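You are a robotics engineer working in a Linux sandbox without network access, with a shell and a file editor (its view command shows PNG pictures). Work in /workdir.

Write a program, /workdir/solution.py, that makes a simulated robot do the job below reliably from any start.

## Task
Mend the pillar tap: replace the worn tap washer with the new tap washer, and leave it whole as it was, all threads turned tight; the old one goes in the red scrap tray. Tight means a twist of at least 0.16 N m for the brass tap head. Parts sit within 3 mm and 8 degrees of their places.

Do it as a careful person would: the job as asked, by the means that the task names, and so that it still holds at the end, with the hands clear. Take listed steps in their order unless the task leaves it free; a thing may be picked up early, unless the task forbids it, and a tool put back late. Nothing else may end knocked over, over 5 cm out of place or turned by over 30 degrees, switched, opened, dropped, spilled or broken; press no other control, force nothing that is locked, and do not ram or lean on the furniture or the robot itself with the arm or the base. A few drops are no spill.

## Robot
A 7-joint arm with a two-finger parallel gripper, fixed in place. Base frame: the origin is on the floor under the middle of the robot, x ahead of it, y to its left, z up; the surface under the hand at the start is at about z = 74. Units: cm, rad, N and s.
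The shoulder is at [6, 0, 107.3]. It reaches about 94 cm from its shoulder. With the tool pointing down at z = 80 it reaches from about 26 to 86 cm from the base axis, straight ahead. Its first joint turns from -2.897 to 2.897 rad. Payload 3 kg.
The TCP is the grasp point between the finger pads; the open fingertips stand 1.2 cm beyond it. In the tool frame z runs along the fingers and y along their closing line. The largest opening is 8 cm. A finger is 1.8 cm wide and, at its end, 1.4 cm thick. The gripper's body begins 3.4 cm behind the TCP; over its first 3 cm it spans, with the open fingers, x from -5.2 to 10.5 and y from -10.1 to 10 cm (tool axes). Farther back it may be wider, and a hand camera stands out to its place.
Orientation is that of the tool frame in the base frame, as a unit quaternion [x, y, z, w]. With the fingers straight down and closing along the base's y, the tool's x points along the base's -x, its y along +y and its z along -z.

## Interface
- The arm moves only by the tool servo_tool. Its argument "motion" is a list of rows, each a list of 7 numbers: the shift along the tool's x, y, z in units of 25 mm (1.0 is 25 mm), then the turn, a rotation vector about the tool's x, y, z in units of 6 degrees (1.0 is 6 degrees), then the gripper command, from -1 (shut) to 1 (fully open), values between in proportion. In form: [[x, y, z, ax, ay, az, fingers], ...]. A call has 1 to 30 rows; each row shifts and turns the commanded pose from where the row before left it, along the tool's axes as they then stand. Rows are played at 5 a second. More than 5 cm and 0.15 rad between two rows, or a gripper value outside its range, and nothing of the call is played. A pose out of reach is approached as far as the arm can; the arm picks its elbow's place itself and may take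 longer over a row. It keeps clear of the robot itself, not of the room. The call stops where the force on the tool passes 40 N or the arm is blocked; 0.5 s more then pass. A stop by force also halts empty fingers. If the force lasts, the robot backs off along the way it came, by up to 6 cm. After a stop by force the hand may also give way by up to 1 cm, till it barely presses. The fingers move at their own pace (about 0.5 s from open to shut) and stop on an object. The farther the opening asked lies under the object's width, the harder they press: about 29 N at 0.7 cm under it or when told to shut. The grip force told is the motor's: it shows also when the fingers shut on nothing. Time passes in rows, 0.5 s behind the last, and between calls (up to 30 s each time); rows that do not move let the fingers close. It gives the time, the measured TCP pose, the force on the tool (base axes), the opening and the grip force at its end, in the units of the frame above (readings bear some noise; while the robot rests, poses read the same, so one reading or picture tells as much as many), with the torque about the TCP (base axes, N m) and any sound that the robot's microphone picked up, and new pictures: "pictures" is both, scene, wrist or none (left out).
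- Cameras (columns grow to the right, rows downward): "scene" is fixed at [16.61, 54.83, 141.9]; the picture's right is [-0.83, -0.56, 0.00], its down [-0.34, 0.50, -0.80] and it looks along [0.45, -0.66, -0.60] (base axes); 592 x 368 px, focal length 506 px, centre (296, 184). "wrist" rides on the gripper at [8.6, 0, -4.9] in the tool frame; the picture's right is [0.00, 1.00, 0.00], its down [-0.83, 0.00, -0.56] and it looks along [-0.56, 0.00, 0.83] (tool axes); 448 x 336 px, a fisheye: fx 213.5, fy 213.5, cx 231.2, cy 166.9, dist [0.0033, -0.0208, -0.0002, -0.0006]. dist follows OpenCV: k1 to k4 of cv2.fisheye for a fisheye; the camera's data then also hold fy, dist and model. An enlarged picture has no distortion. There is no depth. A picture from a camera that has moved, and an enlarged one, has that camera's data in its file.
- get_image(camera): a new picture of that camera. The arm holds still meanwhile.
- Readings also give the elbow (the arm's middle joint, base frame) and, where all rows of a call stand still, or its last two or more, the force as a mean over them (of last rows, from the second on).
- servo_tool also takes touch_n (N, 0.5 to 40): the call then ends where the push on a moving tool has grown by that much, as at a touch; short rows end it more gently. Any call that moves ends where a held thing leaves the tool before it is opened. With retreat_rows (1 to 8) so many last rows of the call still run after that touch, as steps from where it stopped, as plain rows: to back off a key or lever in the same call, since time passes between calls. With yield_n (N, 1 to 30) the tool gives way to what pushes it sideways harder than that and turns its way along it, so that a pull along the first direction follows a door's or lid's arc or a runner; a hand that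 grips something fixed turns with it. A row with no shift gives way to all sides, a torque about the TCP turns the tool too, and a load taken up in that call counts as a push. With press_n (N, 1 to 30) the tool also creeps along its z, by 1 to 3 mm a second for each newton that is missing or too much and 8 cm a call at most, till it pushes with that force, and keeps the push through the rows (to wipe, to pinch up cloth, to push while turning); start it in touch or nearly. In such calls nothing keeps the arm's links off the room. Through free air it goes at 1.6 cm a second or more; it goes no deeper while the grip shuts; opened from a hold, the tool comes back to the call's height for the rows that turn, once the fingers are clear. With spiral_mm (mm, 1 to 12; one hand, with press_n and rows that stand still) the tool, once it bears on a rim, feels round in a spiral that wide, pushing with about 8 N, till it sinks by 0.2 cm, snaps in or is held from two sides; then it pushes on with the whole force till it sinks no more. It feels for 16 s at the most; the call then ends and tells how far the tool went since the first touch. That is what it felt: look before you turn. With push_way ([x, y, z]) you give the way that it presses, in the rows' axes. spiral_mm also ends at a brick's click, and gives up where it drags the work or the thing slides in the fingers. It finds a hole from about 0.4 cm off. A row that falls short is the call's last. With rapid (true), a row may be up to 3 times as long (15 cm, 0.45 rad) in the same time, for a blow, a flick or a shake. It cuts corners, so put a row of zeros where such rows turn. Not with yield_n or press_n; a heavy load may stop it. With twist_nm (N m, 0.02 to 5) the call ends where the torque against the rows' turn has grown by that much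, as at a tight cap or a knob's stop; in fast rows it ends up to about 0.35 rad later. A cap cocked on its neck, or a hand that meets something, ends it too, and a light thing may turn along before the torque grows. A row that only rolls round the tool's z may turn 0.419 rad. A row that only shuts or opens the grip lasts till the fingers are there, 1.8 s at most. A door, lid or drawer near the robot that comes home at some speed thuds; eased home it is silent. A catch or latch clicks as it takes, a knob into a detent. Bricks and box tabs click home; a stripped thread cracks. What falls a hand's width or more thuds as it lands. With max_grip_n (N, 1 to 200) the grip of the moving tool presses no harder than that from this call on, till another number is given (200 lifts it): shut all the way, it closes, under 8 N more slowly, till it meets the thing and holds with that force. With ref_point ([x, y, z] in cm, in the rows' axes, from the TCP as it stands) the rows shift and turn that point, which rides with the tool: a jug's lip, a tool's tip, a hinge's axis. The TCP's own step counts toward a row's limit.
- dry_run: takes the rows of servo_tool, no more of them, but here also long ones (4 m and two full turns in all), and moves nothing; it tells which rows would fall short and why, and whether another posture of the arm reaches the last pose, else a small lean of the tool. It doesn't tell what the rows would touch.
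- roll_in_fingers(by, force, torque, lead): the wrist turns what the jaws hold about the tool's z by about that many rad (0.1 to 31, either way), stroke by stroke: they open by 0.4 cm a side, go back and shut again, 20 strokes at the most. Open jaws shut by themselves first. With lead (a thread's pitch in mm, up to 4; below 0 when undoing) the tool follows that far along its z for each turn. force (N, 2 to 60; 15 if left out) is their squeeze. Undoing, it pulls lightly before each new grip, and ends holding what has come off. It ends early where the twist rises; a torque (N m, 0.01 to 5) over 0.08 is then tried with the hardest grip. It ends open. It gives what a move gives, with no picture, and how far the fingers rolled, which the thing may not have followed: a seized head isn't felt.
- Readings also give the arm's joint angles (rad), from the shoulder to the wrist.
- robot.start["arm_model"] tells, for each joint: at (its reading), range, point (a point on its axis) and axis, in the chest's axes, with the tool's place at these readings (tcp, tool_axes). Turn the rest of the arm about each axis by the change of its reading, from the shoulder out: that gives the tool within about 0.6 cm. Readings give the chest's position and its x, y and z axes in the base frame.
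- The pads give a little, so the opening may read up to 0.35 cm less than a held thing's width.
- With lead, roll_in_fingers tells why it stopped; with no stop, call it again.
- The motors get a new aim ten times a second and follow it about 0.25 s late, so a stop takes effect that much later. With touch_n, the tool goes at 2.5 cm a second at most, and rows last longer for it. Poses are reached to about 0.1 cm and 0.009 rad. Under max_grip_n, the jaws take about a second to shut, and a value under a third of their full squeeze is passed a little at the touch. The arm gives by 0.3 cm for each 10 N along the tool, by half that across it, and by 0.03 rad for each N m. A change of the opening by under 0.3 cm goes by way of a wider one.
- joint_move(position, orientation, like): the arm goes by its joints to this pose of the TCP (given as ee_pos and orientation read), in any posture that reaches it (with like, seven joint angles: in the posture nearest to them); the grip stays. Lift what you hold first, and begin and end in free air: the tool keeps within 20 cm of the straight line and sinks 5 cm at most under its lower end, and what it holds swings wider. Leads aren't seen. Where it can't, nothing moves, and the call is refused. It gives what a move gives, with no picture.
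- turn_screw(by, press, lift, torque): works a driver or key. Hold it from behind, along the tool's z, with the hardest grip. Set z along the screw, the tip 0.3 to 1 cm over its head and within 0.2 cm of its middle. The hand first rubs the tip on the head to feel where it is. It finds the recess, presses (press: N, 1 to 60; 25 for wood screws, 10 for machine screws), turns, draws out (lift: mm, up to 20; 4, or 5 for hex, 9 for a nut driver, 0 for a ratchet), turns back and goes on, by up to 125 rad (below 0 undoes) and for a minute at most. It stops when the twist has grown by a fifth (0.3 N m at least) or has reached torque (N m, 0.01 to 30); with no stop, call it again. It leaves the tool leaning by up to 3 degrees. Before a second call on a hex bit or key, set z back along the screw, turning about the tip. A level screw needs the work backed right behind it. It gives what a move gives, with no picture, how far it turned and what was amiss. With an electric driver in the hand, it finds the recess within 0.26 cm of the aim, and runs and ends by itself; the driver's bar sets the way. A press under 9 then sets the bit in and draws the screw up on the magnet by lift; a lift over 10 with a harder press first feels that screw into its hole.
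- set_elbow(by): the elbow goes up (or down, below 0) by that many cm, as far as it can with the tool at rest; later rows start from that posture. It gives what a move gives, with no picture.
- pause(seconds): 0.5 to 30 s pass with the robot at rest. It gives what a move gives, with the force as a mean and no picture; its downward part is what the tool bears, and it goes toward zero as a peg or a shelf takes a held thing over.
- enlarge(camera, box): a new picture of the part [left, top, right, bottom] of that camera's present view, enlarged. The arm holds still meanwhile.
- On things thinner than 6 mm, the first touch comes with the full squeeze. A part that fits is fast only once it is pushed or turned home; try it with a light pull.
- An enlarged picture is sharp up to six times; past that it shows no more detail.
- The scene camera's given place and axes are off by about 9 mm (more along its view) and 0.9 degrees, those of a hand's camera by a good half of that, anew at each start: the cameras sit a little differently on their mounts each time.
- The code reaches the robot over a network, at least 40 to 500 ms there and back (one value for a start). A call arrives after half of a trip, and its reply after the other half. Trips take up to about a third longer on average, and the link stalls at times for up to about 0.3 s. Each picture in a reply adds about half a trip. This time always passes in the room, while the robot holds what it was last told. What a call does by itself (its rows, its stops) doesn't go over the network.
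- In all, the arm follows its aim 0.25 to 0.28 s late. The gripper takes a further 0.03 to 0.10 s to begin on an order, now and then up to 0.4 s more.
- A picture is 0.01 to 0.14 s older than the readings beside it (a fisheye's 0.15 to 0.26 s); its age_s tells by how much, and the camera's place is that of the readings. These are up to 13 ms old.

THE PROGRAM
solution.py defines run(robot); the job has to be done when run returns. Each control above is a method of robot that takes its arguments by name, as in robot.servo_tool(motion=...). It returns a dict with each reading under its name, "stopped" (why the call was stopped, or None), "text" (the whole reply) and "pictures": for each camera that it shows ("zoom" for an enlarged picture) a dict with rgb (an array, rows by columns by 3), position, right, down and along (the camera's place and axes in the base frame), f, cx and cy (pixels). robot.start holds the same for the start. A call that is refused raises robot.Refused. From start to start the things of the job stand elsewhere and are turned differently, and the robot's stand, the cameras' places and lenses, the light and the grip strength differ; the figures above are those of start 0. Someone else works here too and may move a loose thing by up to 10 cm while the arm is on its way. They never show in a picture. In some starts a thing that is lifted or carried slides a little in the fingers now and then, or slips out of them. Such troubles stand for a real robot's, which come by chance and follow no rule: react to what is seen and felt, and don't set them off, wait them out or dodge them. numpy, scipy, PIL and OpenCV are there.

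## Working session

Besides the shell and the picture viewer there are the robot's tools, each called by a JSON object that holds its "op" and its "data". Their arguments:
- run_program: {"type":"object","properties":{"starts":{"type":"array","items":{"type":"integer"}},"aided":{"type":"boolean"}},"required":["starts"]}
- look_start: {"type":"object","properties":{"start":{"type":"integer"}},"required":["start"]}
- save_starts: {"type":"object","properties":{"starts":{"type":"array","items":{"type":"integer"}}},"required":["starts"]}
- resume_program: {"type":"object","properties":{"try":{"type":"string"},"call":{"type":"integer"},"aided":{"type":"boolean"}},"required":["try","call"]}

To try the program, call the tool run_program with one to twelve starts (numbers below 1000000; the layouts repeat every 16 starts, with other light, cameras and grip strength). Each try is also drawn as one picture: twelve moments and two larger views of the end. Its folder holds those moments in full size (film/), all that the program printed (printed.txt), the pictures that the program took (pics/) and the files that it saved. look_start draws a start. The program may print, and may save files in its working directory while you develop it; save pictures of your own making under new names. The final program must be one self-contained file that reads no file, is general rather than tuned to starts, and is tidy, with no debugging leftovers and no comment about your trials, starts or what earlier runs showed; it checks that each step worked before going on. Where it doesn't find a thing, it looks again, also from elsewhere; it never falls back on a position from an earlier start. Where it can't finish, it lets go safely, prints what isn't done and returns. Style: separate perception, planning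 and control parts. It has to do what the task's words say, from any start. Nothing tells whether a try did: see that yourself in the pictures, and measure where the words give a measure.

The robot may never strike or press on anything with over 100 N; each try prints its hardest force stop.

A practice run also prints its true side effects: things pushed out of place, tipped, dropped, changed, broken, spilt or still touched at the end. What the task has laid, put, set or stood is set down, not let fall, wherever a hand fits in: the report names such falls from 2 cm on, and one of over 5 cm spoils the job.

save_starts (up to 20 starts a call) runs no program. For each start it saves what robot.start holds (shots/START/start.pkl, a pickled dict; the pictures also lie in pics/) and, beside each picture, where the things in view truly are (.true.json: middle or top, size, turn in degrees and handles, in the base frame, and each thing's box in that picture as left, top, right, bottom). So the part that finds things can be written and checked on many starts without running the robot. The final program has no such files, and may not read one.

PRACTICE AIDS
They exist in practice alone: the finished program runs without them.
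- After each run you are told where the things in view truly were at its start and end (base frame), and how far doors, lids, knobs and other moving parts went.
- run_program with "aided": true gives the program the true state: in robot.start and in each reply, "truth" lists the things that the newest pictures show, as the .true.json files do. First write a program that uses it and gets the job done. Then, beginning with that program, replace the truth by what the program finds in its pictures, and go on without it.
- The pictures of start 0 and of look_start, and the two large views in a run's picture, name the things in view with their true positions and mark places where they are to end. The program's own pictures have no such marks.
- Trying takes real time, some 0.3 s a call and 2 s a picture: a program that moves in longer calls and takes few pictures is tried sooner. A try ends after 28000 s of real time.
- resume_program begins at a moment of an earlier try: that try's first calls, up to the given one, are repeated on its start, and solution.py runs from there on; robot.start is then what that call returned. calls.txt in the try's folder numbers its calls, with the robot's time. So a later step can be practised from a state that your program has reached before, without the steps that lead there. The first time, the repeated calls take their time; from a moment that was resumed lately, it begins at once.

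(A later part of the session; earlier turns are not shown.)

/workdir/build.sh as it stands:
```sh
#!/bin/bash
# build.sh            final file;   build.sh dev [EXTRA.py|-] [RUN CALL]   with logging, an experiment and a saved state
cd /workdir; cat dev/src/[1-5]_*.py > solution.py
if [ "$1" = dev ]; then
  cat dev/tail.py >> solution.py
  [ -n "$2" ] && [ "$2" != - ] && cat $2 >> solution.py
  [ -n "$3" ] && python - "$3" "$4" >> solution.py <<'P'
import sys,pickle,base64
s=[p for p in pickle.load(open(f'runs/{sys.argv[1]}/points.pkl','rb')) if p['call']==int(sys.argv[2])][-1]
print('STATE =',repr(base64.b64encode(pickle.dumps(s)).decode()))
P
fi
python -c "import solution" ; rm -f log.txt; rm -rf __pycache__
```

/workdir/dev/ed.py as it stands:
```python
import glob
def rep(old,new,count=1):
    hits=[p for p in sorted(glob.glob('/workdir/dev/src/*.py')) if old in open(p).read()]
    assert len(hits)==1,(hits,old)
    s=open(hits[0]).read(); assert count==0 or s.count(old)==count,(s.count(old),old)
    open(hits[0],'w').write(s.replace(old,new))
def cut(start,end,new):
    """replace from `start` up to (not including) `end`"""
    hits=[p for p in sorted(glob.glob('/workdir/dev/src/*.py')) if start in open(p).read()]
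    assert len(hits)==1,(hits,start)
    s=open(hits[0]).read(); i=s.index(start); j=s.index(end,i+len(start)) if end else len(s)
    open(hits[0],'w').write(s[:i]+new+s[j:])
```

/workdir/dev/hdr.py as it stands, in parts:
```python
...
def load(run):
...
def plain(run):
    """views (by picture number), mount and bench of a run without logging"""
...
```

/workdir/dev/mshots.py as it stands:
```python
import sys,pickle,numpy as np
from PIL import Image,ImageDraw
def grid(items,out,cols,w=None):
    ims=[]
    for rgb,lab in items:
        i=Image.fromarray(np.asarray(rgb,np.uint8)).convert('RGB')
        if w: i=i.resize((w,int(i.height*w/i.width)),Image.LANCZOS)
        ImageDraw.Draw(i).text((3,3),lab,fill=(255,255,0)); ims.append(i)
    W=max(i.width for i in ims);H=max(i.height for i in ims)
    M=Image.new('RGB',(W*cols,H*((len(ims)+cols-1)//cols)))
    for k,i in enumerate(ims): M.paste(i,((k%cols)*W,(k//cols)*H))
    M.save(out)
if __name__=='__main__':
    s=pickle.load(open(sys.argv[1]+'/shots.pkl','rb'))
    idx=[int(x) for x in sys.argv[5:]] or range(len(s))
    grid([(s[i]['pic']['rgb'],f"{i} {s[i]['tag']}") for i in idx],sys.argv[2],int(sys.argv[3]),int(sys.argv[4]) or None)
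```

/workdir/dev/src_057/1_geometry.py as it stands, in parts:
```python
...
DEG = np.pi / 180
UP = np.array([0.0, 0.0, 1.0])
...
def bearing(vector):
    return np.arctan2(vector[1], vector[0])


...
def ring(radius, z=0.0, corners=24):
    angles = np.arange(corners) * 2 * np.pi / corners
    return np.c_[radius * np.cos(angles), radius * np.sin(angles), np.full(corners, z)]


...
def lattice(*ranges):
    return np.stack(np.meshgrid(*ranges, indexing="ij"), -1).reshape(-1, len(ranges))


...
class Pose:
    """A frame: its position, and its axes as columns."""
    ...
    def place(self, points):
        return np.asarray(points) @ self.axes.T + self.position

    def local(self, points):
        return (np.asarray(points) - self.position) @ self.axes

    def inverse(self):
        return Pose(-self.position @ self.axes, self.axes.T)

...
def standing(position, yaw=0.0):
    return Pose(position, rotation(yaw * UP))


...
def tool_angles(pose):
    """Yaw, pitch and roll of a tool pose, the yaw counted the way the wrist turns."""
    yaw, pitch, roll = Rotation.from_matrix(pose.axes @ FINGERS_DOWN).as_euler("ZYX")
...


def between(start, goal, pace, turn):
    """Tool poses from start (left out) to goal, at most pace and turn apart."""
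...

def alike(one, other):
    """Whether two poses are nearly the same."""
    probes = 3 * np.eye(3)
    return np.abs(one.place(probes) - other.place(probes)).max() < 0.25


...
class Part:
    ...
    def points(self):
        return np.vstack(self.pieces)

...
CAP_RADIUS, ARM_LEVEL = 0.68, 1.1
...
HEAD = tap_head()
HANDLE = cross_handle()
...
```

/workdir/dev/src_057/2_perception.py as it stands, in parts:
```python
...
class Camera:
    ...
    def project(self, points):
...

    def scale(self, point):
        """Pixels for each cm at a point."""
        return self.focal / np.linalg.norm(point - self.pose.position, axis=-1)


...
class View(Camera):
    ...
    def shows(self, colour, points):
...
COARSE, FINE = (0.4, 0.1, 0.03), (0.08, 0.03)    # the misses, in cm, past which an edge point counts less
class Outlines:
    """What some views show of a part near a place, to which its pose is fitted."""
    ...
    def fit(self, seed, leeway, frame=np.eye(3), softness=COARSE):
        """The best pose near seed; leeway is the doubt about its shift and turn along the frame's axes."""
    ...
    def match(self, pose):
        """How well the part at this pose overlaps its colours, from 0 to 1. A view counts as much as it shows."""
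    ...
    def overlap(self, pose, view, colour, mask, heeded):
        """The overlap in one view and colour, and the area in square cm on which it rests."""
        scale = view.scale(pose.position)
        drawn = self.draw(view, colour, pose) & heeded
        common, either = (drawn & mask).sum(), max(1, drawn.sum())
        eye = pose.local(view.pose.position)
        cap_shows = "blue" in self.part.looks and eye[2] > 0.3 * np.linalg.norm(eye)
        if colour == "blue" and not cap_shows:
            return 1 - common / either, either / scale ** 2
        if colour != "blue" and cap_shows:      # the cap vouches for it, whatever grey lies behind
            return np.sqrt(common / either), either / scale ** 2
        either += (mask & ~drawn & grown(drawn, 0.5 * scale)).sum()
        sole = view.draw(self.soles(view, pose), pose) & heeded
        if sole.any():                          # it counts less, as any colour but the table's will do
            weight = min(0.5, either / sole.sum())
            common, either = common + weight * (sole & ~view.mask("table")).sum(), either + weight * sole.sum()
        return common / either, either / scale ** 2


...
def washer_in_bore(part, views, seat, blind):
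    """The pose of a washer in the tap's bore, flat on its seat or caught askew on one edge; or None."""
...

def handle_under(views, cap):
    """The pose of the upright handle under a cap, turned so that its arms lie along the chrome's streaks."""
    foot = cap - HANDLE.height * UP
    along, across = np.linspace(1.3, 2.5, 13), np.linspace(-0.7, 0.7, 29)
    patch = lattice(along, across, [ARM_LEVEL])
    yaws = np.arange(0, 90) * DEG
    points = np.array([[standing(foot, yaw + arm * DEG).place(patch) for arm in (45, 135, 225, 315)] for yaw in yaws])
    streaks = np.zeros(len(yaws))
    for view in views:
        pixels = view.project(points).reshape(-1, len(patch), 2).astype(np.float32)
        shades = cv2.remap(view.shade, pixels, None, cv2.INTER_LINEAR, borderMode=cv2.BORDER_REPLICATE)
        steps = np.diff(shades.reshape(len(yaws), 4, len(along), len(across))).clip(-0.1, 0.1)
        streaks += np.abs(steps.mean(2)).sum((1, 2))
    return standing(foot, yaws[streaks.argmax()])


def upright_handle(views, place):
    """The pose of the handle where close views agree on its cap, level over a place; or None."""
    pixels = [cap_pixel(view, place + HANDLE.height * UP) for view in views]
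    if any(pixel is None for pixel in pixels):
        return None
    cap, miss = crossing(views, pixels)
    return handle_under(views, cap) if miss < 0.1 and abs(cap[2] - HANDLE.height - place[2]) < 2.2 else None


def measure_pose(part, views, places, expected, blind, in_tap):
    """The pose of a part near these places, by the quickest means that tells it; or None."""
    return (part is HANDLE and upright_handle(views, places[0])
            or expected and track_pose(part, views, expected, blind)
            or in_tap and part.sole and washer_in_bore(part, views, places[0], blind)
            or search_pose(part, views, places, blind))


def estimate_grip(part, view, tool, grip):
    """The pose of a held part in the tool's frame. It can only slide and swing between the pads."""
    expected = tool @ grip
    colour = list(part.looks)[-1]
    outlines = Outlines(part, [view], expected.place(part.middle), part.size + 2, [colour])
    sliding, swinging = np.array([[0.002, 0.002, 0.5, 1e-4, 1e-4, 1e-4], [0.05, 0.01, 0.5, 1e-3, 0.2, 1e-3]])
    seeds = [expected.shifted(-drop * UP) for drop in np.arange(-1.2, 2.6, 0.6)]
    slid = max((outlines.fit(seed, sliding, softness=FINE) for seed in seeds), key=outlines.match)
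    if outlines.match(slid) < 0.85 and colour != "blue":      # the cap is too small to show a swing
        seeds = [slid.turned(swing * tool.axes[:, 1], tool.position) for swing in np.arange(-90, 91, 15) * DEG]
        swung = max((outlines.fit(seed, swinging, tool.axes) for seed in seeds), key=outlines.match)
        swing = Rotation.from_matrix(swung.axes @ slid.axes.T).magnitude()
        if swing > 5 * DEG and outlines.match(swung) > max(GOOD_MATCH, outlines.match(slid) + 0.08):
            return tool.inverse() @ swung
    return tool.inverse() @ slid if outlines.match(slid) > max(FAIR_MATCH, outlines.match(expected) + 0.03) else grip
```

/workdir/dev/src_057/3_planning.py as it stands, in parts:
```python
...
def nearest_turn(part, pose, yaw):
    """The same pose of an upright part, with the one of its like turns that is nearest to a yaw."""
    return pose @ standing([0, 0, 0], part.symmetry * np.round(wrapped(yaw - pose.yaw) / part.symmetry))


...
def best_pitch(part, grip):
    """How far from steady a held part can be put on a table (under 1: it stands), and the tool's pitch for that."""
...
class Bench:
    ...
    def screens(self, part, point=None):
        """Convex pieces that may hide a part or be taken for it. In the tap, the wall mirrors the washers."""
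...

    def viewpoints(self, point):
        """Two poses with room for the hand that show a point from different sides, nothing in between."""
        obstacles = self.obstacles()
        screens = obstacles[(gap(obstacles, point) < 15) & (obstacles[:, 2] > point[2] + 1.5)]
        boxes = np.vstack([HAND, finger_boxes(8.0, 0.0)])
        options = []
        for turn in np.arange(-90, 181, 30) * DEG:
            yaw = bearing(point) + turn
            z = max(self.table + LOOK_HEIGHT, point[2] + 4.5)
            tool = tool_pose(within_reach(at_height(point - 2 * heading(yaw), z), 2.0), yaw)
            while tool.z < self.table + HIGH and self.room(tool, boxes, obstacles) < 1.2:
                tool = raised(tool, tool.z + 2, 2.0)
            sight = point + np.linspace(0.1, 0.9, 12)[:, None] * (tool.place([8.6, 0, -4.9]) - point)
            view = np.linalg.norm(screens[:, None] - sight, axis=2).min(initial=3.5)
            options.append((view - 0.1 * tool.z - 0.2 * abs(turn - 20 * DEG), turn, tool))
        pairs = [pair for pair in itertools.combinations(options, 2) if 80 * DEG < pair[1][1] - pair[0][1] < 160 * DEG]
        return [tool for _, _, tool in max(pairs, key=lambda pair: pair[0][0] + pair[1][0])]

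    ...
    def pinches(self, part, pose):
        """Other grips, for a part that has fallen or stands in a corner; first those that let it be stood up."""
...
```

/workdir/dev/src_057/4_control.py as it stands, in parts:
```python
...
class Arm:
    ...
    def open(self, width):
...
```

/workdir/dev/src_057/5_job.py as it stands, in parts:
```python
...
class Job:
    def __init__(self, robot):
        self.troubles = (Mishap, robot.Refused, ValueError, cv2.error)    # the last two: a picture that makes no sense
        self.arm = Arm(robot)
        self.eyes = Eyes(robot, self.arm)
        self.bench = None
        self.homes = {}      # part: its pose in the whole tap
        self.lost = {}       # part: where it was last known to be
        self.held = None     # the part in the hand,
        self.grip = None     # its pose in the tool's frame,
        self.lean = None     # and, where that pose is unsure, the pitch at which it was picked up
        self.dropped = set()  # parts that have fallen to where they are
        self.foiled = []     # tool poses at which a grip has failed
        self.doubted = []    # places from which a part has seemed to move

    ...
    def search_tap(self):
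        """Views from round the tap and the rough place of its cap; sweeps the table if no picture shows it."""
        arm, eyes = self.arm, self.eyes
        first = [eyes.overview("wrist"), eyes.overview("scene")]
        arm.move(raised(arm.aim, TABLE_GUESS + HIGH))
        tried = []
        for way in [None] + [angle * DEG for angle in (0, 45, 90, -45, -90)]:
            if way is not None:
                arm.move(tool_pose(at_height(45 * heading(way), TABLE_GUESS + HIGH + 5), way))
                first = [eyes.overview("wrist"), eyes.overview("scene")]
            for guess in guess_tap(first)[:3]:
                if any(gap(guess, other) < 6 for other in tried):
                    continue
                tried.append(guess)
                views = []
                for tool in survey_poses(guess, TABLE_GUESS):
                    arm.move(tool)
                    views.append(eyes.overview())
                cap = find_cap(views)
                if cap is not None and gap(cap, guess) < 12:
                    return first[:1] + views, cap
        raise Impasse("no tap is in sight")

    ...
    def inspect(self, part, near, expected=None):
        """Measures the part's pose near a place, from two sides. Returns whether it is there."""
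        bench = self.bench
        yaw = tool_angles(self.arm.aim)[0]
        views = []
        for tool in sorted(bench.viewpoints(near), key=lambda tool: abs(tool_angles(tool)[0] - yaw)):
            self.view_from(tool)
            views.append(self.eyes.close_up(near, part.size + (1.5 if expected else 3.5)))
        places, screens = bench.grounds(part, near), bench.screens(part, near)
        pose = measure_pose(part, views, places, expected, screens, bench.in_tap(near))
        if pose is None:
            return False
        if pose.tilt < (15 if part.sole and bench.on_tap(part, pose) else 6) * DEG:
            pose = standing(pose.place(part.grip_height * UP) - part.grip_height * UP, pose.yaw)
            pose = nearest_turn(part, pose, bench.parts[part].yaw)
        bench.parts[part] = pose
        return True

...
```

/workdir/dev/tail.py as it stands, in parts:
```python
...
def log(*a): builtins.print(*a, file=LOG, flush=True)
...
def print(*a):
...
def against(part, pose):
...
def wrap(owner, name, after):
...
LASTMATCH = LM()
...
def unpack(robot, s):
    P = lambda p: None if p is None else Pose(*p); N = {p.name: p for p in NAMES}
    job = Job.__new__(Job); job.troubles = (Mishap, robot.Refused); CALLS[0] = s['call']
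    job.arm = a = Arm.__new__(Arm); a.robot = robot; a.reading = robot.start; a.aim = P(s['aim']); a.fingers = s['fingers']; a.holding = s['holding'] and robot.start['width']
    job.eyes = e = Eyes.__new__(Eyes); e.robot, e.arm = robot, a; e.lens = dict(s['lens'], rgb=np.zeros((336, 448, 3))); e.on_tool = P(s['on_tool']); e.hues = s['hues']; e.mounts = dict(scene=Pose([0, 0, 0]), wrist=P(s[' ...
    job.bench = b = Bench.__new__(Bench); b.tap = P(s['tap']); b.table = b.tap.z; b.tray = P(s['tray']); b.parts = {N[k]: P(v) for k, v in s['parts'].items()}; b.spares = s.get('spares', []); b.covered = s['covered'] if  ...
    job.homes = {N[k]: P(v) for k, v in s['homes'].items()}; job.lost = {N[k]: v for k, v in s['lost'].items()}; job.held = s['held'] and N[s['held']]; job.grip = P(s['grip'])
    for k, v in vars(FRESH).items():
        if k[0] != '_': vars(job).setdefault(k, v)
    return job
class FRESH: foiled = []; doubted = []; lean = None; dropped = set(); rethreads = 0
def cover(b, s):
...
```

View /workdir/tmp/b1.png

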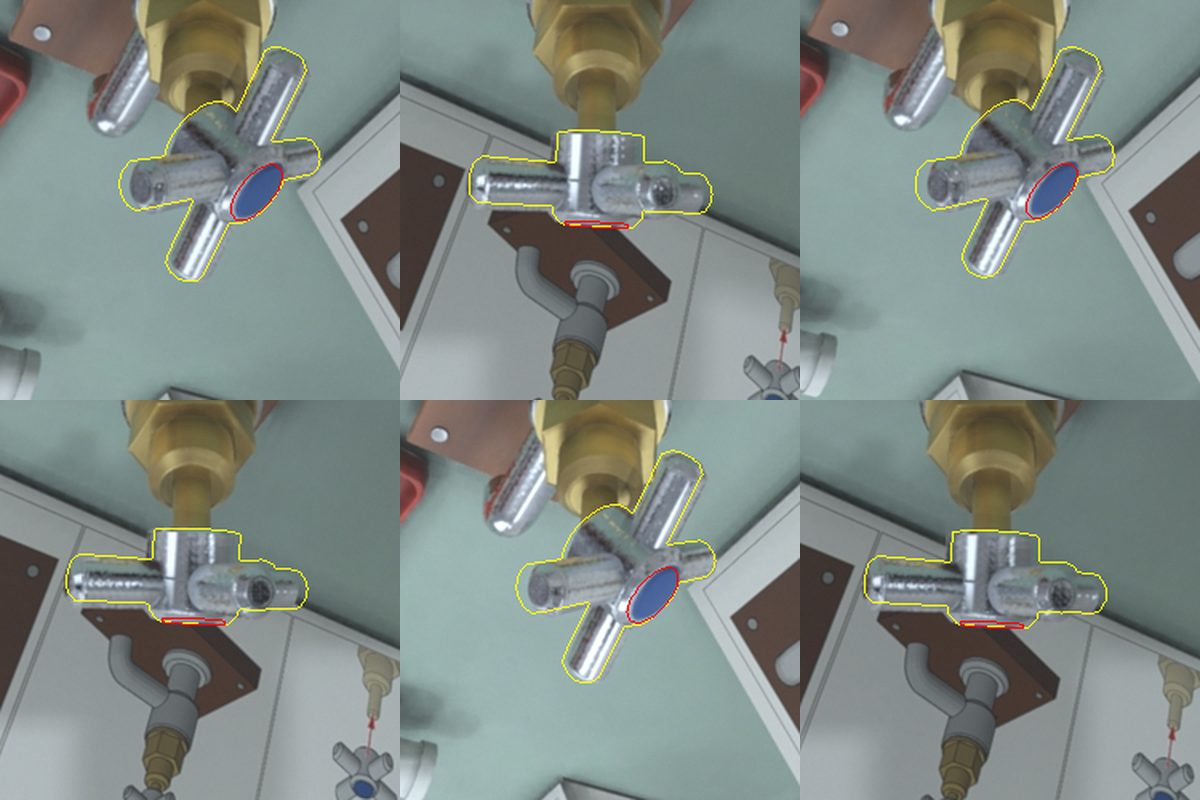

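```bash
cd /workdir && cat > tmp/e3.py <<'E'
import sys; sys.path.insert(0,'/workdir/dev')
from ed import *
cut('def handle_under(views, cap):','def upright_handle','''def along_streaks(views, pose):
    """A pose of the handle, turned about its own axis so that its arms lie along the chrome's streaks."""
    along, across = np.linspace(1.3, 2.5, 13), np.linspace(-0.7, 0.7, 29)
    patch = lattice(along, across, [ARM_LEVEL])
    arms = [standing([0, 0, 0], arm * DEG).place(patch) for arm in (45, 135, 225, 315)]
    poses = [pose @ standing([0, 0, 0], spin * DEG) for spin in range(90)]
    streaks = np.zeros(len(poses))
    for view in views:
        pixels = view.project([pose.place(arms) for pose in poses]).reshape(-1, len(patch), 2).astype(np.float32)
        shades = cv2.remap(view.shade, pixels, None, cv2.INTER_LINEAR, borderMode=cv2.BORDER_REPLICATE)
        steps = np.diff(shades.reshape(len(poses), 4, len(along), len(across))).clip(-0.1, 0.1)
        streaks += np.abs(steps.mean(2)).sum((1, 2))
    return poses[streaks.argmax()]


def handle_under(views, cap):
    return along_streaks(views, standing(cap - HANDLE.height * UP))


''')
rep('''def measure_pose(''','''def handle_on_spindle(views, seat, blind):
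    """The pose of the handle where it has caught askew on the spindle's tip; None if that tip is bare."""
    tip = seat + (HEAD.seat + HEAD.height - HANDLE.seat) * UP
    if any(view.shows("brass", tip + ring(0.2)).mean() > 0.5 for view in views):
        return None
    outlines = Outlines(HANDLE, views, tip, HANDLE.size + 1, blind=blind)
    seeds = [Pose(seat + tilt * UP, Rotation.from_euler("ZYZ", [way, tilt, spin]).as_matrix())
             for way, tilt, spin in lattice(np.arange(0, 360, 15), np.arange(5, 56, 10), [0, 30, 60]) * DEG]
    pose = max(seeds, key=outlines.match)
    for _ in range(2):
        pose = outlines.fit(along_streaks(views, pose), np.full(6, 0.05), softness=FINE)
    return pose if outlines.match(pose) > 0.5 else None


def measure_pose(''')
rep('''            or in_tap and part.sole and washer_in_bore(part, views, places[0], blind)
''','''            or in_tap and part.sole and washer_in_bore(part, views, places[0], blind)
            or in_tap and part is HANDLE and handle_on_spindle(views, places[0], blind)
''')
rep('''    def viewpoints(self, point):
        """Two poses with room for the hand that show a point from different sides, nothing in between."""
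''','''    def viewpoints(self, point, shunned=()):
        """Two poses with room for the hand that show a point from different sides, nothing in between."""
''')
rep('''            options.append((view - 0.1 * tool.z - 0.2 * abs(turn - 20 * DEG), turn, tool))
''','''            stale = sum(alike(tool, other, within=2.0) for other in shunned)
            options.append((view - 0.1 * tool.z - 0.2 * abs(turn - 20 * DEG) - 0.4 * stale, turn, tool))
''')
rep('''def alike(one, other):''','''def alike(one, other, within=0.25):''')
rep('''other.place(probes)).max() < 0.25''','''other.place(probes)).max() < within''')
rep('''        self.doubted = []    # places''','''        self.fruitless = []  # tool poses from which a lost part hasn't shown
        self.doubted = []    # places''')
rep('''        views = []
        for tool in sorted(bench.viewpoints(near), key=lambda tool: abs(tool_angles(tool)[0] - yaw)):
''','''        tools, views = bench.viewpoints(near, self.fruitless), []
        for tool in sorted(tools, key=lambda tool: abs(tool_angles(tool)[0] - yaw)):
''')
rep('''        if pose is None:
            return False
        if pose.tilt <''','''        if pose is None:
            self.fruitless += tools
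            return False
        self.fruitless = []
        if pose.tilt <''')
E
python tmp/e3.py && sed -i 's/class FRESH: foiled = \[\];/class FRESH: foiled = []; fruitless = [];/' dev/tail.py && cat >> dev/tail.py <<'E'
wrap(globals(), 'handle_on_spindle', lambda r, t, *a: log(f'ESTh handle at call {CALLS[0]}', r and r.position, r and r.tilt / DEG, against(HANDLE, r), f'match={LASTMATCH[0]:.2f} {t:.1f}s'))
E
cat > tmp/b3.py <<'E'
exec(open('/workdir/dev/hdr.py').read())
import time
V,m,b,views=plain('057_start162')
seat=b.tap.position+HANDLE.seat*UP
for pair in ((73,76),(100,104),(281,284),(437,440)):
    vs=[V[n] for n in pair]; blind=b.screens(HANDLE,seat+UP); t=time.time()
    p=handle_on_spindle(vs,seat,blind); print(pair,p and (p.place(HANDLE.middle),p.tilt/DEG,p.yaw/DEG%90),time.time()-t)
g=b.pinches(HANDLE,p); print(len(g))
for x in g[:5]: print(p.local(x.tool.position),tool_angles(x.tool)/DEG,np.array(best_pitch(HANDLE,x.tool.inverse()@p))/[1,DEG])
sh=[]
for k in range(4):
    t=b.viewpoints(seat+UP,sh); sh+=t; print([round((tool_angles(x)[0]-bearing(seat))/DEG) for x in t])
E
python tmp/b3.py
```

```text
(73, 76) (array([51.39, 50.07, 88.21]), np.float64(2.1867061526004403), np.float64(89.32876267500998)) 1.827594518661499
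(100, 104) (array([51.47, 50.59, 88.7 ]), np.float64(39.077637206012014), np.float64(5.704807935501066)) 1.7960000038146973
(281, 284) (array([51.43, 50.57, 88.74]), np.float64(39.24090873975664), np.float64(5.056000431690634)) 1.857837438583374
(437, 440) (array([51.47, 50.58, 88.72]), np.float64(38.73454594757917), np.float64(5.678086847993129)) 1.8891193866729736
109
[ 1.73 -1.73  1.1 ] [39.77  0.    0.  ] [  0.24 -30.  ]
[-1.36  1.75  1.92] [39.77  0.    0.  ] [  0.23 -35.  ]
[ 1.98 -1.98  1.1 ] [39.77  0.    0.  ] [  0.24 -30.  ]
[ 1.48 -1.48  1.1 ] [39.77  0.    0.  ] [  0.24 -30.  ]
[ 1.73 -1.73  1.1 ] [219.77   0.     0.  ] [ 0.23 35.  ]
[-60, 30]
[-30, 60]
[0, 90]
[30, 120]
```

```bash
cd /workdir && bash build.sh dev && cat f.sh && cat dev/x_drop.py | head -50; ls dev
```

```text
#!/bin/bash
sed -n "$2" runs/$1/log.txt | sed "s/stopped in row/row/; s/the force on the tool changed by as much as was.*/touch/; s/ q=.*e=[0-9.]*//; s/ Tz=[-0-9.]*//; s/  */ /g" | grep -v "n=1 p\|every row is in" | cut -c1-${3:-150}
MAXCALLS = 2200
def let_go(job, rng, part):
    arm, b = job.arm, job.bench
    spot = b.free_spots(arm.aim.position)[0]
    start = arm.aim; way = at_height(spot - start.position, 0)
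    share = rng.choice([0, 0, 0.1, 0.2, 0.3, 0.5, 0.8])
    lean = start.turned(rng.normal(0, 4, 3) * DEG * [1, 1, 0])
    arm.move(lean.shifted(share * way), 2.5)
    job.held = None
    arm.fingers = (arm.width + 0.25) / 4 - 1; arm.holding = 0
    arm.move(start.shifted(min(1, share + 0.4) * way), 2.5)
    arm.rest(1.5)
    job.lost[part] = arm.pose.position; job.dropped.add(part)
    log('DROP', part.name, 'share', share, 'call', CALLS[0])
def EXPERIMENT(job):
    rng = np.random.default_rng(int(np.asarray(job.arm.robot.start['pictures']['wrist']['rgb']).sum()))
    if not job.persist('find', job.find_tap): return
    def off():
        pose = job.locate(HANDLE)
        job.pick_up(HANDLE, pose); let_go(job, rng, HANDLE)
    for i in range(7):
        if not job.persist('off', off): break
        c = CALLS[0]
        ok = job.persist('on', job.fit_handle)
        log('RESULT', ok, CALLS[0] - c)
        if not ok: break
    job.withdraw(); print('loops', i + 1, ok)
aid1.py
cases.py
e1.py
e10.py
e11.py
e2.py
e3.py
e4.py
e5.py
e6.py
e7.py
e8.py
e9.py
ed.py
hdr.py
head.py
lib0.py
mc.py
mc2.py
mc3.py
mc4.py
mshots.py
off.py
slips.py
sol_034.py
sol_040.py
src
src_032
src_033
src_034
src_040
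src_041
src_043
src_045
src_051
src_057
src_v1
t_cap.py
t_map.py
t_yaw.py
tail.py
x_bind.py
x_drop.py
x_drop2.py
x_drop3.py
x_drop4.py
x_fetch.py
x_flip.py
x_grab.py
x_reach.py
x_tilt.py
```

{"op": "run_program", "data": {"starts": [162,166], "aided": true}}

```text
start 162: the program ran to its end; ended at 681 s after 547 calls; force stops 1, the hardest at 40 N; side effects: none; picture: runs/058_start162/film.png
truly, at the start (base frame, cm): new tap washer middle [33.6, 54.4, 75.7], turned -133.0 degrees; brass tap head middle [51.5, 50.1, 85.1], turned -45.0 degrees; cross handle middle [51.5, 50.1, 88.2], turned -45.0 degrees; scrap tray top [57.6, 33.7, 74.4], turned -53.0 degrees
truly, at the end (base frame, cm): brass tap head middle [51.5, 50.1, 85.1], turned -106.0 degrees; cross handle middle [51.5, 50.1, 88.2], turned -45.0 degrees; worn tap washer middle [57.5, 33.9, 76.1], turned -44.0 degrees; scrap tray top [57.6, 33.7, 74.4], turned -53.0 degrees; red scrap tray middle [57.6, 33.7, 74.9], turned -53.0 degrees; trap body middle [76.2, 27.4, 77.6], turned 45.0 degrees; red seal middle [68.8, 18.6, 74.6], turned -45.0 degrees; black sealing ring middle [76.2, 12.6, 75.2], turned -45.0 degrees; seal rest middle [76.2, 12.6, 74.5], turned -45.0 degrees; trap bottom middle [83.3, 19.7, 76.6], turned -45.0 degrees
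While trying to take the head out: the part slipped out of the fingers
While trying to put the new washer in: the part slipped out of the fingers
The tap is mended.

start 166: the program ran to its end; ended at 721 s after 439 calls; force stops 0; side effects: none; picture: runs/058_start166/film.png
truly, at the start (base frame, cm): new tap washer middle [38.4, 61.8, 75.7], turned -128.0 degrees; brass tap head middle [47.9, 67.7, 85.1], turned -45.0 degrees; cross handle middle [47.9, 67.7, 88.2], turned -45.0 degrees; scrap tray top [44.2, 47.5, 74.4], turned -23.0 degrees
truly, at the end (base frame, cm): brass tap head middle [47.9, 67.7, 85.1], turned -43.0 degrees; cross handle middle [47.9, 67.7, 88.2], turned -44.0 degrees; worn tap washer middle [44.0, 47.4, 76.1], turned -54.0 degrees; scrap tray top [44.3, 47.5, 74.4], turned -23.0 degrees; red scrap tray middle [44.3, 47.5, 74.9], turned -23.0 degrees; red seal middle [65.3, 36.3, 74.6], turned -45.0 degrees; trap body middle [72.6, 45.1, 77.6], turned 45.0 degrees; black sealing ring middle [72.7, 30.3, 75.2], turned -45.0 degrees
The tap is mended.
```

```bash
cd /workdir && n=$(grep -n "passed its limit" runs/058_start162/log.txt | head -1 | cut -d: -f1); echo $n; grep -n -E "stopped|row [0-9]" runs/058_start162/log.txt | sed 's/ q=.*e=[0-9.]*//' | cut -c1-240; python - <<'E'
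import re
for r in ('058_start162','058_start166'):
    for l in open(f'/workdir/runs/{r}/log.txt'):
        m=re.search(r'F=\[([^\]]*)\]',l)
        if m and max(abs(float(x)) for x in m[1].split(','))>13: print(r,re.sub(r' q=.*e=[0-9.]*','',l)[:200].rstrip())
E
```

```text
365
67:  86 n=20 {'touch_n': 2.5} p=[39.39 40.02 75.6 ] a=[60.3 -0.1  0.1] F=[0.2, -0.1, 0.7] Tz=0.0 w=3.06 g=19.6 stopped in row 16: the force on the tool changed by as much as was ask
161:  185 n=19  p=[43.49 26.1  89.63] a=[46.3 -0.2  0.1] F=[0.3, 0.1, -0.3] Tz=0.0 w=0.0 g=20.1 stopped in row 19: the held thing left the tool; the commanded pose is heard: thud
197:  228 n=30 {'touch_n': 2.5} p=[57.44 33.89 78.16] a=[60.2  0.2 -0.4] F=[0.3, -0.5, 1.8] Tz=0.01 w=0.8 g=18.9 stopped in row 15: the force on the tool changed by as much as was ask
223:  261 n=4  p=[33.44 54.58 88.81] a=[73.2  0.2 -0.1] F=[-0.6, -0.5, -0.7] Tz=0.0 w=0.08 g=0.0 stopped in row 4: the held thing left the tool; the commanded pose is 
226:  262 n=11  p=[33.45 54.54 88.8 ] a=[73.3  0.2 -0.1] F=[-0.8, -0.5, -0.4] Tz=-0.05 w=0.08 g=0.1 stopped in row 1: the held thing left the tool; the commanded pose is 
248:  289 dry would fall short: row 3 (row 3: the arm is stretched; short by 6.9 cm and 0.0 rad; no clear posture reaches the last pose from here; it does with the tool turned by [0.524, -0.017, 0.0] rad about the base axes)
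253:  295 dry would fall short: row 2, 3 (row 2: the arm is stretched; short by 0.3 cm and 0.14 rad; no clear posture reaches the last pose from here; it does with the tool turned by [0.524, -0.017, 0.0] rad about the base axes)
262:  304 n=2  p=[27.73 49.07 80.65] a=[74.3 69.9 -1.1] F=[-0.9, 0.3, 1.3] Tz=-0.03 w=0.01 g=0.0 stopped in row 1: the held thing left the tool; the commanded pose is 
293:  342 n=25 {'press_n': 4, 'spiral_mm': 4} p=[51.64 49.95 84.61] a=[44.8  0.1  0.4] F=[-1.6, 1.3, 0.7] Tz=0.0 w=0.82 g=18.3 stopped in row 25: it sank and bears again, or is held from two sides;
334:  394 n=30 {'touch_n': 2.5} p=[51.18 18.7  78.44] a=[109.2  69.8  -0.2] F=[-0.2, -0.8, -0.3] Tz=0.0 w=2.15 g=26.3 stopped in row 15: the force on the tool changed by as much as was ask
365:  431 n=25 {'press_n': 4, 'yield_n': 1} p=[51.48 50.   85.9 ] a=[104.7   0.1  -0.8] F=[-0.7, 0.8, 0.8] Tz=0.05 w=2.95 g=26.5 stopped in row 16: the force on the tool passed its limit at 40 N (the
405:  471 n=22 {'twist_nm': 0.1} p=[51.49 50.09 85.35] a=[63.5 -0.3 -0. ] F=[-0.5, -0.3, 0.8] Tz=0.04 w=2.97 g=25.6 stopped in row 19: the torque grew by the amount asked; the commanded 
453:  527 n=10 {'touch_n': 10} p=[51.48 50.05 88.77] a=[89.7 -0.2  0.2] F=[0.3, 0.1, 0.5] Tz=0.01 w=3.01 g=20.2 stopped in row 9: the force on the tool changed by as much as was aske
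058_start162   116 n=3  p=[51.55 50.05 85.22] a=[168.5   0.1  -0.1] F=[5.9, 3.1, -13.6] Tz=-0.01 w=2.98 g=25.7
058_start166   140 n=3  p=[47.94 67.73 85.58] a=[179.1   0.    0. ] F=[1.1, 1.0, -13.5] Tz=0.04 w=3.0 g=25.0
```

```bash
cd /workdir && ./f.sh 058_start162 352,375p 200; echo; ./f.sh 058_start162 218,230p 200;  ./f.sh 058_start162 255,296p 200; ./f.sh 058_start166 85,140p 140
```

```text
 still 0.99
 421 n=3 {'max_grip_n': 60} p=[51.33 18.12 77.13] a=[19.7 0.2 0. ] F=[-0.2, -0.8, -0.4] w=2.95 g=25.8 
 422 n=2 p=[51.28 18. 78.62] a=[19.7 0.3 0.1] F=[0.1, 0.1, -2.3] w=2.95 g=26.1 
 423 n=5 p=[51.34 18.17 90.13] a=[19.7 0.2 0. ] F=[-0.8, 0.8, -3.1] w=2.95 g=25.7 
 424 n=13 p=[51.34 50.29 89.94] a=[104.8 0. 0.3] F=[1.1, -0.8, -2.4] w=2.95 g=25.8 
GRIP tap head at call 426 shift=[0. 0. 0.] swing=[0. 0. 0.] new err=[ 0.04 -0.1 -0.03] tilt=0.3/0 dyaw=0.3 old err=[ 0.04 -0.1 -0.03] tilt=0.3/0 dyaw=0.3 match=0.95 0.3s
 427 n=5 p=[51.48 50.17 88.07] a=[105.3 -0. 0.3] F=[0.5, -1.3, -1.5] w=2.95 g=25.7 
 431 n=25 {'press_n': 4, 'yield_n': 1} p=[51.48 50. 85.9 ] a=[104.7 0.1 -0.8] F=[-0.7, 0.8, 0.8] w=2.95 g=26.5 row 16: the force on the tool passed its limit at 40 N (the
 433 n=3 p=[51.4 50.08 85.89] a=[165.2 -0.2 -0.1] F=[-0.3, -0.4, -0.5] w=4.39 g=0.1 
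 435 n=3 {'max_grip_n': 60} p=[51.41 50.09 85.91] a=[164.8 -0.3 -0.2] F=[0.3, -0.1, 0.2] w=2.99 g=25.7 
 436 n=22 {'twist_nm': 0.1} p=[51.58 50.04 85.79] a=[-18.5 -0.2 0. ] F=[4.7, 3.3, 0.1] w=2.99 g=26.0 
 438 n=8 p=[51.37 50.11 85.9 ] a=[162.4 0.1 0.3] F=[-0.2, 0.2, 0.5] w=4.36 g=0.1 

 255 n=6 {'touch_n': 5} p=[33.49 54.45 77.38] a=[73.2 0.2 -0.1] F=[0.3, -0.6, -0.4] w=2.19 g=0.0 
 still 0.96
 259 n=3 {'max_grip_n': 20} p=[33.49 54.45 77.38] a=[73.2 0.2 -0.1] F=[-0.6, 0.3, -0.6] w=0.82 g=19.3 
 260 n=2 p=[33.47 54.55 78.88] a=[73.2 0.2 -0.1] F=[0.9, 0.0, -0.4] w=0.82 g=19.8 
 261 n=4 p=[33.44 54.58 88.81] a=[73.2 0.2 -0.1] F=[-0.6, -0.5, -0.7] w=0.08 g=0.0 row 4: the held thing left the tool; the commanded pose is 
SAY While trying to put the new washer in: the part slipped out of the fingers
STEP put the new washer in POINT call=261 t=315.4
 262 n=11 p=[33.45 54.54 88.8 ] a=[73.3 0.2 -0.1] F=[-0.8, -0.5, -0.4] w=0.08 g=0.1 row 1: the held thing left the tool; the commanded pose is 
 263 n=11 p=[31.48 54.73 88.99] a=[-1.7 0.2 0.1] F=[0.3, 0.2, 0.0] w=0.08 g=0.0 
 298 n=14 p=[27.57 49.08 85.04] a=[74.7 69.9 -0.8] F=[-0.2, -0.1, -1.3] w=0.77 g=19.4 
GRIP new washer at call 300 shift=[0. 0. 0.] swing=[0. 0. 0.] new err=[-0.04 -0.13 -0.65] tilt=14.0/8 dyaw=2.4 old err=[-0.04 -0.13 -0.65] tilt=14.0/8 dyaw=2.4 match=0.85 0.2s
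 303 n=3 p=[27.69 49.05 80.51] a=[74.8 70.1 -0.4] F=[-0.3, -0.2, -0.6] w=0.01 g=0.1 
SAY While trying to put the new washer in: the part slipped out of the fingers
STEP put the new washer in POINT call=303 t=358.7
 304 n=2 p=[27.73 49.07 80.65] a=[74.3 69.9 -1.1] F=[-0.9, 0.3, 1.3] w=0.01 g=0.0 row 1: the held thing left the tool; the commanded pose is 
 305 n=2 p=[27.63 48.88 86.66] a=[75.6 70.3 0.3] F=[-0.4, 0.3, -0.3] w=0.01 g=0.0 
 306 n=14 p=[25.61 48.92 86.86] a=[ 0.5 -0. 0.1] F=[0.3, -0.1, -0.2] w=0.01 g=0.1 
 312 n=13 p=[28.46 50.2 86.8 ] a=[91.6 -0.2 -0. ] F=[0.1, 1.2, 0.0] w=7.98 g=0.0 
ESTs new washer at call 314 [28.59 52.39 74.02] err=[-0.01 -0.01 0.02] tilt=0.3/0 dyaw=0.6 match=0.95 0.6s
 316 n=3 p=[28.6 52.39 86.71] a=[74.2 -0.1 -0.1] F=[-0.2, 0.0, -0.4] w=7.98 g=0.1 
 317 n=2 p=[28.51 52.3 80.62] a=[74.4 -0.1 -0.1] F=[-0.4, 0.3, 0.0] w=7.98 g=0.1 
 still 0.97
 321 n=3 p=[28.52 52.23 79.18] a=[74.4 -0.1 -0.1] F=[0.2, -0.2, 0.3] w=2.21 g=0.1 
 325 n=6 {'touch_n': 5} p=[28.59 52.45 77.33] a=[74.9 0.1 0.4] F=[0.3, 0.9, 0.8] w=2.21 g=0.0 
 still 0.95
 330 n=3 {'max_grip_n': 20} p=[28.6 52.39 77.31] a=[74.6 -0.2 0. ] F=[-0.1, 0.1, -0.6] w=0.83 g=18.8 
 331 n=2 p=[28.58 52.36 78.95] a=[74.6 -0.2 0. ] F=[-0.2, 0.3, -0.2] w=0.83 g=19.5 
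 332 n=4 p=[28.66 52.51 88.78] a=[74.6 -0.2 0. ] F=[0.5, -0.6, -1.0] w=0.83 g=19.5 
 333 n=10 p=[51.5 50.24 88.7 ] a=[44.7 -0.1 -0. ] F=[-0.2, -0.6, 0.1] w=0.82 g=18.3 
GRIP new washer at call 335 shift=[0. 0. 0.] swing=[0. 0. 0.] new err=[-0.04 -0.03 0.17] tilt=0.1/0 dyaw=0.7 old err=[-0.04 -0.03 0.17] tilt=0.1/0 dyaw=0.7 match=0.88 0.1s
 336 n=5 p=[51.5 50.25 86.63] a=[44.7 -0.2 -0.1] F=[0.6, 0.2, -0.5] w=0.82 g=18.7 
 340 n=25 {'press_n': 4, 'yield_n': 1} p=[51.44 50.18 84.64] a=[44.1 -0.3 -0.2] F=[1.3, 0.4, 3.1] w=0.82 g=18.9 
 341 n=25 {'press_n': 4, 'yield_n': 1} p=[51.43 50.17 84.64] a=[44.1 -0.3 -0.2] F=[-0.2, -0.5, 3.6] w=0.82 g=18.7 
 342 n=25 {'press_n': 4, 'spiral_mm': 4} p=[51.64 49.95 84.61] a=[44.8 0.1 0.4] F=[-1.6, 1.3, 0.7] w=0.82 g=18.3 row 25: it sank and bears again, or is held from two sides;
 344 n=2 p=[51.69 49.81 87.31] a=[44.8 0.1 0.3] F=[0.8, 0.2, -0.1] w=2.21 g=0.1 
 113 n=3 {'max_grip_n': 60} p=[47.82 67.79 85.21] a=[-13.7 0.1 0.1] F=[-0.3, 1.1, 0.3] w=2.99 g=24.6 
 114 n=16 p=[48.03 67.72 85.29] a=[169.9 0.1 -0. ] F=[2.7, -1.1, 1.4] w=2.98 g=24.6 
 115 n=3 p=[48.03 67.72 85.3 ] a=[169.9 0.2 -0. ] F=[8.3, 5.6, -9.9] w=2.98 g=24.4 
 118 n=8 p=[47.87 67.88 85.36] a=[-10.1 0. 0.1] F=[-0.7, -0.2, -0.6] w=4.38 g=0.0 
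 121 n=3 {'max_grip_n': 60} p=[47.89 67.74 85.33] a=[-10. -0. -0.1] F=[0.1, -2.8, 0.3] w=2.97 g=25.1 
 122 n=16 p=[47.98 67.74 85.42] a=[173.3 -0. -0.1] F=[3.6, 4.7, -0.2] w=2.97 g=24.8 
 123 n=3 p=[47.98 67.74 85.42] a=[173.3 -0. -0.1] F=[5.2, 7.7, -9.5] w=2.97 g=24.7 
 126 n=8 p=[47.76 67.68 85.45] a=[-7.9 -0.1 0.1] F=[-0.7, -0.3, -0.5] w=4.4 g=0.0 
 130 n=3 {'max_grip_n': 60} p=[47.81 67.78 85.43] a=[-6.8 0.1 -0.1] F=[-0.7, 0.7, -0.4] w=2.98 g=25.4 
 131 n=16 p=[48.07 67.74 85.52] a=[176.2 0.2 0.1] F=[3.0, 0.9, -0.2] w=2.98 g=24.9 
 132 n=3 p=[48.07 67.74 85.53] a=[176.2 0.1 0.1] F=[7.2, 8.6, -10.1] w=2.98 g=25.2 
 135 n=8 p=[47.93 67.7 85.54] a=[-4.6 -0.1 0. ] F=[-0.2, -0.8, 0.5] w=4.36 g=0.1 
 138 n=3 {'max_grip_n': 60} p=[47.94 67.75 85.49] a=[-4. -0. -0.1] F=[-0.9, -2.4, 0.4] w=3.01 g=24.8 
 139 n=16 p=[47.94 67.73 85.58] a=[179.2 0. 0. ] F=[0.0, -0.2, -2.7] w=3.0 g=25.5 
 140 n=3 p=[47.94 67.73 85.58] a=[179.1 0. 0. ] F=[1.1, 1.0, -13.5] w=3.0 g=25.0 
 143 n=8 p=[47.95 67.8 85.69] a=[-1.3 0. 0.1] F=[-0.6, -0.5, 0.2] w=4.38 g=0.1 
 146 n=3 {'max_grip_n': 60} p=[47.93 67.75 85.58] a=[-1. 0. 0.1] F=[0.4, 0.4, -0.4] w=2.96 g=24.9 
 147 n=16 p=[47.97 67.75 85.68] a=[182.3 0. 0. ] F=[5.0, 5.4, -1.7] w=2.96 g=24.8 
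 148 n=3 p=[47.97 67.75 85.68] a=[182.4 -0. 0.1] F=[7.4, 5.4, -9.4] w=2.96 g=24.8 
 151 n=8 p=[47.85 67.75 85.75] a=[ 1.4 -0.1 -0.2] F=[-1.2, -0.5, 0.2] w=4.39 g=0.0 
 153 n=3 {'max_grip_n': 60} p=[47.86 67.75 85.74] a=[ 2.1 -0.1 -0.2] F=[1.1, -0.3, 0.0] w=3.0 g=24.9 
 155 n=4 p=[47.86 67.75 85.74] a=[ 2.1 -0.1 -0.2] F=[1.9, 3.3, -11.8] w=3.0 g=25.5 
 157 n=3 p=[47.88 67.71 85.75] a=[32.8 -0. -0.3] F=[-3.7, -4.5, -0.2] w=3.0 g=24.9 
 158 n=4 p=[47.88 67.71 85.76] a=[32.7 0.1 -0.2] F=[-2.9, -4.4, -5.8] w=3.0 g=25.1 
 160 n=3 p=[47.9 67.68 85.77] a=[63.2 0.1 -0.2] F=[0.0, -4.1, 0.1] w=3.0 g=24.8 
 161 n=4 p=[47.9 67.68 85.77] a=[62.9 0.1 -0.2] F=[1.6, -2.6, -12.5] w=3.0 g=24.9 
 163 n=3 p=[47.95 67.67 85.79] a=[93.4 0.1 -0.1] F=[-1.1, -4.8, 0.4] w=3.0 g=25.2 
 164 n=4 p=[47.95 67.67 85.79] a=[93.4 0.3 0. ] F=[-1.8, -7.5, -7.1] w=3.0 g=24.8 
```

```bash
cd /workdir && sed -n 135,175p runs/057_start166/calls.txt | awk '{printf "%s:%s:%s ", $1,$2,substr($4,1,3)}'; echo; cat > dev/mkstate.py <<'E'
# mkstate.py RUN CALL STEP : a points.pkl for a plain run whose handle has just been lost
exec(open('/workdir/dev/hdr.py').read())
run,call,step=sys.argv[1],int(sys.argv[2]),sys.argv[3]
V,m,b,views=plain(run)
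ref=pickle.load(open(f'/workdir/runs/{sys.argv[4]}/points.pkl','rb'))[0]
P=lambda p:(p.position,p.axes)
s=dict(ref,call=call,step=step,aim=None,fingers=-1.0,holding=0.0,held=None,grip=None,lost={'handle':b.tap.position+15*UP})
pickle.dump([s],open(f'/workdir/runs/{run}/points.pkl','wb'))
print(ref['mount'][0],m.position,ref['tap'][0],b.tap.position)
E
python dev/mkstate.py 057_start162 78 "take the handle off" 058_start162; sed -i "s/a.aim = P(s\['aim'\]);/a.aim = P(s['aim']) or a.pose;/" dev/tail.py; bash build.sh dev - 057_start162 78
```

```text
135:211.3:ser 136:213.1:ser 137:215.6:ser 138:216.8:ser 139:218.5:ser 140:222.7:ser 141:224.5:ser 142:225.6:ser 143:226.9:ser 144:229.5:ser 145:230.7:ser 146:232.4:ser 147:236.7:ser 148:238.5:ser 149:239.6:ser 150:241.3:ser 151:243.9:ser 152:245.0:ser 153:246.2:ser 154:247.4:ser 155:249.2:ser 156:250.3:ser 157:251.9:ser 158:253.0:ser 159:254.6:ser 160:256.2:ser 161:257.3:ser 162:258.9:ser 163:260.4:ser 164:261.7:ser 165:263.2:ser 166:264.7:ser 167:265.9:ser 168:267.4:ser 169:269.0:ser 170:270.2:ser 171:271.7:ser 172:273.2:ser 173:274.4:ser 174:276.2:ser 175:277.8:ser 
[ 0.18  0.34 -0.35] [ 0.19  0.4  -0.36] [51.41 50.07 74.01] [51.4  50.07 74.04]
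```

{"op": "resume_program", "data": {"try": "057_start162", "call": 78, "aided": true}}

```text
start 162: the program ran to its end; ended at 606 s after 406 calls; force stops 0; side effects: none; picture: runs/059_start162/film.png
truly, at the start (base frame, cm): new tap washer middle [33.6, 54.4, 75.7], turned -133.0 degrees; brass tap head middle [51.5, 50.1, 85.1], turned -45.0 degrees; cross handle middle [51.5, 50.1, 88.2], turned -45.0 degrees; scrap tray top [57.6, 33.7, 74.4], turned -53.0 degrees
truly, at the end (base frame, cm): brass tap head middle [51.5, 50.1, 85.1], turned -47.0 degrees; cross handle middle [51.5, 50.1, 88.2], turned 45.0 degrees; worn tap washer middle [57.4, 33.7, 76.1], turned -44.0 degrees; scrap tray top [57.6, 33.7, 74.4], turned -53.0 degrees; red scrap tray middle [57.6, 33.7, 74.9], turned -53.0 degrees; trap body middle [76.2, 27.4, 77.6], turned 45.0 degrees; red seal middle [68.8, 18.6, 74.6], turned -45.0 degrees; black sealing ring middle [76.2, 12.6, 75.2], turned -45.0 degrees; seal rest middle [76.2, 12.6, 74.5], turned -45.0 degrees; trap bottom middle [83.3, 19.7, 76.6], turned -45.0 degrees
The tap is mended.
```

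```bash
cd /workdir; ./f.sh 059_start162 1,36p 210
```

```text
STEP take the handle off POINT call=78 t=82.3
 80 n=11 p=[49.33 49.56 93.07] a=[14. 0.1 0. ] F=[0.0, -0.1, -1.0] w=0.0 g=0.1 
 83 n=5 p=[49.36 50.62 93.06] a=[-15.9 0.2 0.1] F=[-0.1, 0.0, 0.4] w=7.98 g=0.0 
 87 n=13 p=[50.79 48.2 92.81] a=[74.5 0. 0.2] F=[0.5, -0.9, -0.6] w=7.98 g=0.0 
ESTh handle at call 89 [51.21 50.03 87.99] 38.743333002706265 err=[-0.28 -0.01 0.23] tilt=38.7/40 dyaw=1.0 match=0.65 2.0s
PINCH handle at [ 1.73 -1.73 1.1 ] angles [40.11 0. 0. ] then [ 0.23 -30. ]
 92 n=5 p=[49.82 49.43 94.36] a=[39.6 0. 0.3] F=[-0.1, -0.1, -0.2] w=7.98 g=0.1 
 94 n=3 p=[49.87 49.37 92.84] a=[40.2 0.1 0.1] F=[-0.2, -0.6, 0.5] w=2.33 g=0.0 
 98 n=7 {'touch_n': 5} p=[49.8 49.36 90.21] a=[40.2 0.1 0.1] F=[-0.9, -0.7, 0.0] w=2.33 g=0.1 
 101 n=3 {'max_grip_n': 22} p=[49.89 49.41 90.33] a=[40. -0.3 -0.2] F=[0.2, -1.3, 1.7] w=0.91 g=21.9 
 102 n=3 p=[50. 49.38 90.91] a=[40. -0.2 -0.2] F=[-0.1, 0.3, -0.2] w=0.91 g=21.8 
 103 n=2 p=[49.88 49.4 92.41] a=[40. -0.2 -0.3] F=[0.9, -0.7, -0.3] w=0.91 g=21.4 
 105 n=12 p=[40.62 38. 92.58] a=[120.2 -29.8 -0.1] F=[-0.5, 1.2, 0.0] w=0.91 g=22.0 
 106 n=4 p=[40.7 37.76 82.53] a=[120. -29.6 -0.1] F=[0.2, -0.5, 0.1] w=0.9 g=21.8 
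GRIP handle at call 108 shift=[-0.6 -0. -1.04] swing=[ 0. -0. -0.] new err=[ 0.08 -0.28 1.34] tilt=18.9/24 dyaw=-3.6 old err=[ 0.08 -0.28 0.14] tilt=18.9/24 dyaw=-3.6 match=1.00 0.0s
 110 n=3 p=[40.74 37.83 82.57] a=[120.5 -12.5 -0.4] F=[0.9, 0.1, -0.6] w=0.9 g=21.7 
 113 n=3 p=[40.82 37.91 77.78] a=[120.5 -12.5 -0.3] F=[0.2, 0.2, 0.3] w=0.9 g=21.4 
 114 n=18 {'touch_n': 2.5} p=[40.76 37.84 76.52] a=[120.4 -12.4 -0.2] F=[1.0, -0.2, -0.5] w=0.9 g=21.4 row 8: touch
 115 n=12 {'touch_n': 2.5} p=[40.74 37.85 76.48] a=[120.4 -12.4 -0.2] F=[0.1, 0.2, 0.0] w=0.9 g=22.0 row 2: touch
 116 n=12 {'touch_n': 2.5} p=[40.75 37.85 76.45] a=[120.5 -12.5 -0.1] F=[0.2, -0.1, -0.4] w=0.9 g=21.8 row 2: touch
 118 n=3 p=[40.83 38. 80.68] a=[120.5 -12.4 -0.3] F=[0.2, -0.4, 0.5] w=2.33 g=0.0 
```

```bash
cd /workdir && cat > tmp/e4.py <<'E'
import sys; sys.path.insert(0,'/workdir/dev')
from ed import *
rep('''        eye = pose.local(view.pose.position)
        cap_shows = "blue" in self.part.looks and eye[2] > 0.3 * np.linalg.norm(eye)
''','''        cap_shows = "blue" in self.part.looks and view.sees_top(pose)
''')
rep('''    def scale(self, point):
''','''    def sees_top(self, pose):
        eye = pose.local(self.pose.position)
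        return eye[2] > 0.3 * np.linalg.norm(eye)

    def scale(self, point):
''')
rep('''    if outlines.match(slid) < 0.85 and colour != "blue": ''','''    if colour == "blue" and not view.sees_top(slid):
        return grip
    if outlines.match(slid) < 0.85 and colour != "blue": ''')
rep('''            pose = nearest_turn(part, pose, bench.parts[part].yaw)
        bench.parts[part] = pose
''','''        bench.parts[part] = nearest_turn(part, pose, bench.parts[part].yaw)
''')
rep('"""The same pose of an upright part, with','"""The same pose of a part, with')
E
python tmp/e4.py && bash build.sh dev
```

```text
(no output)
```

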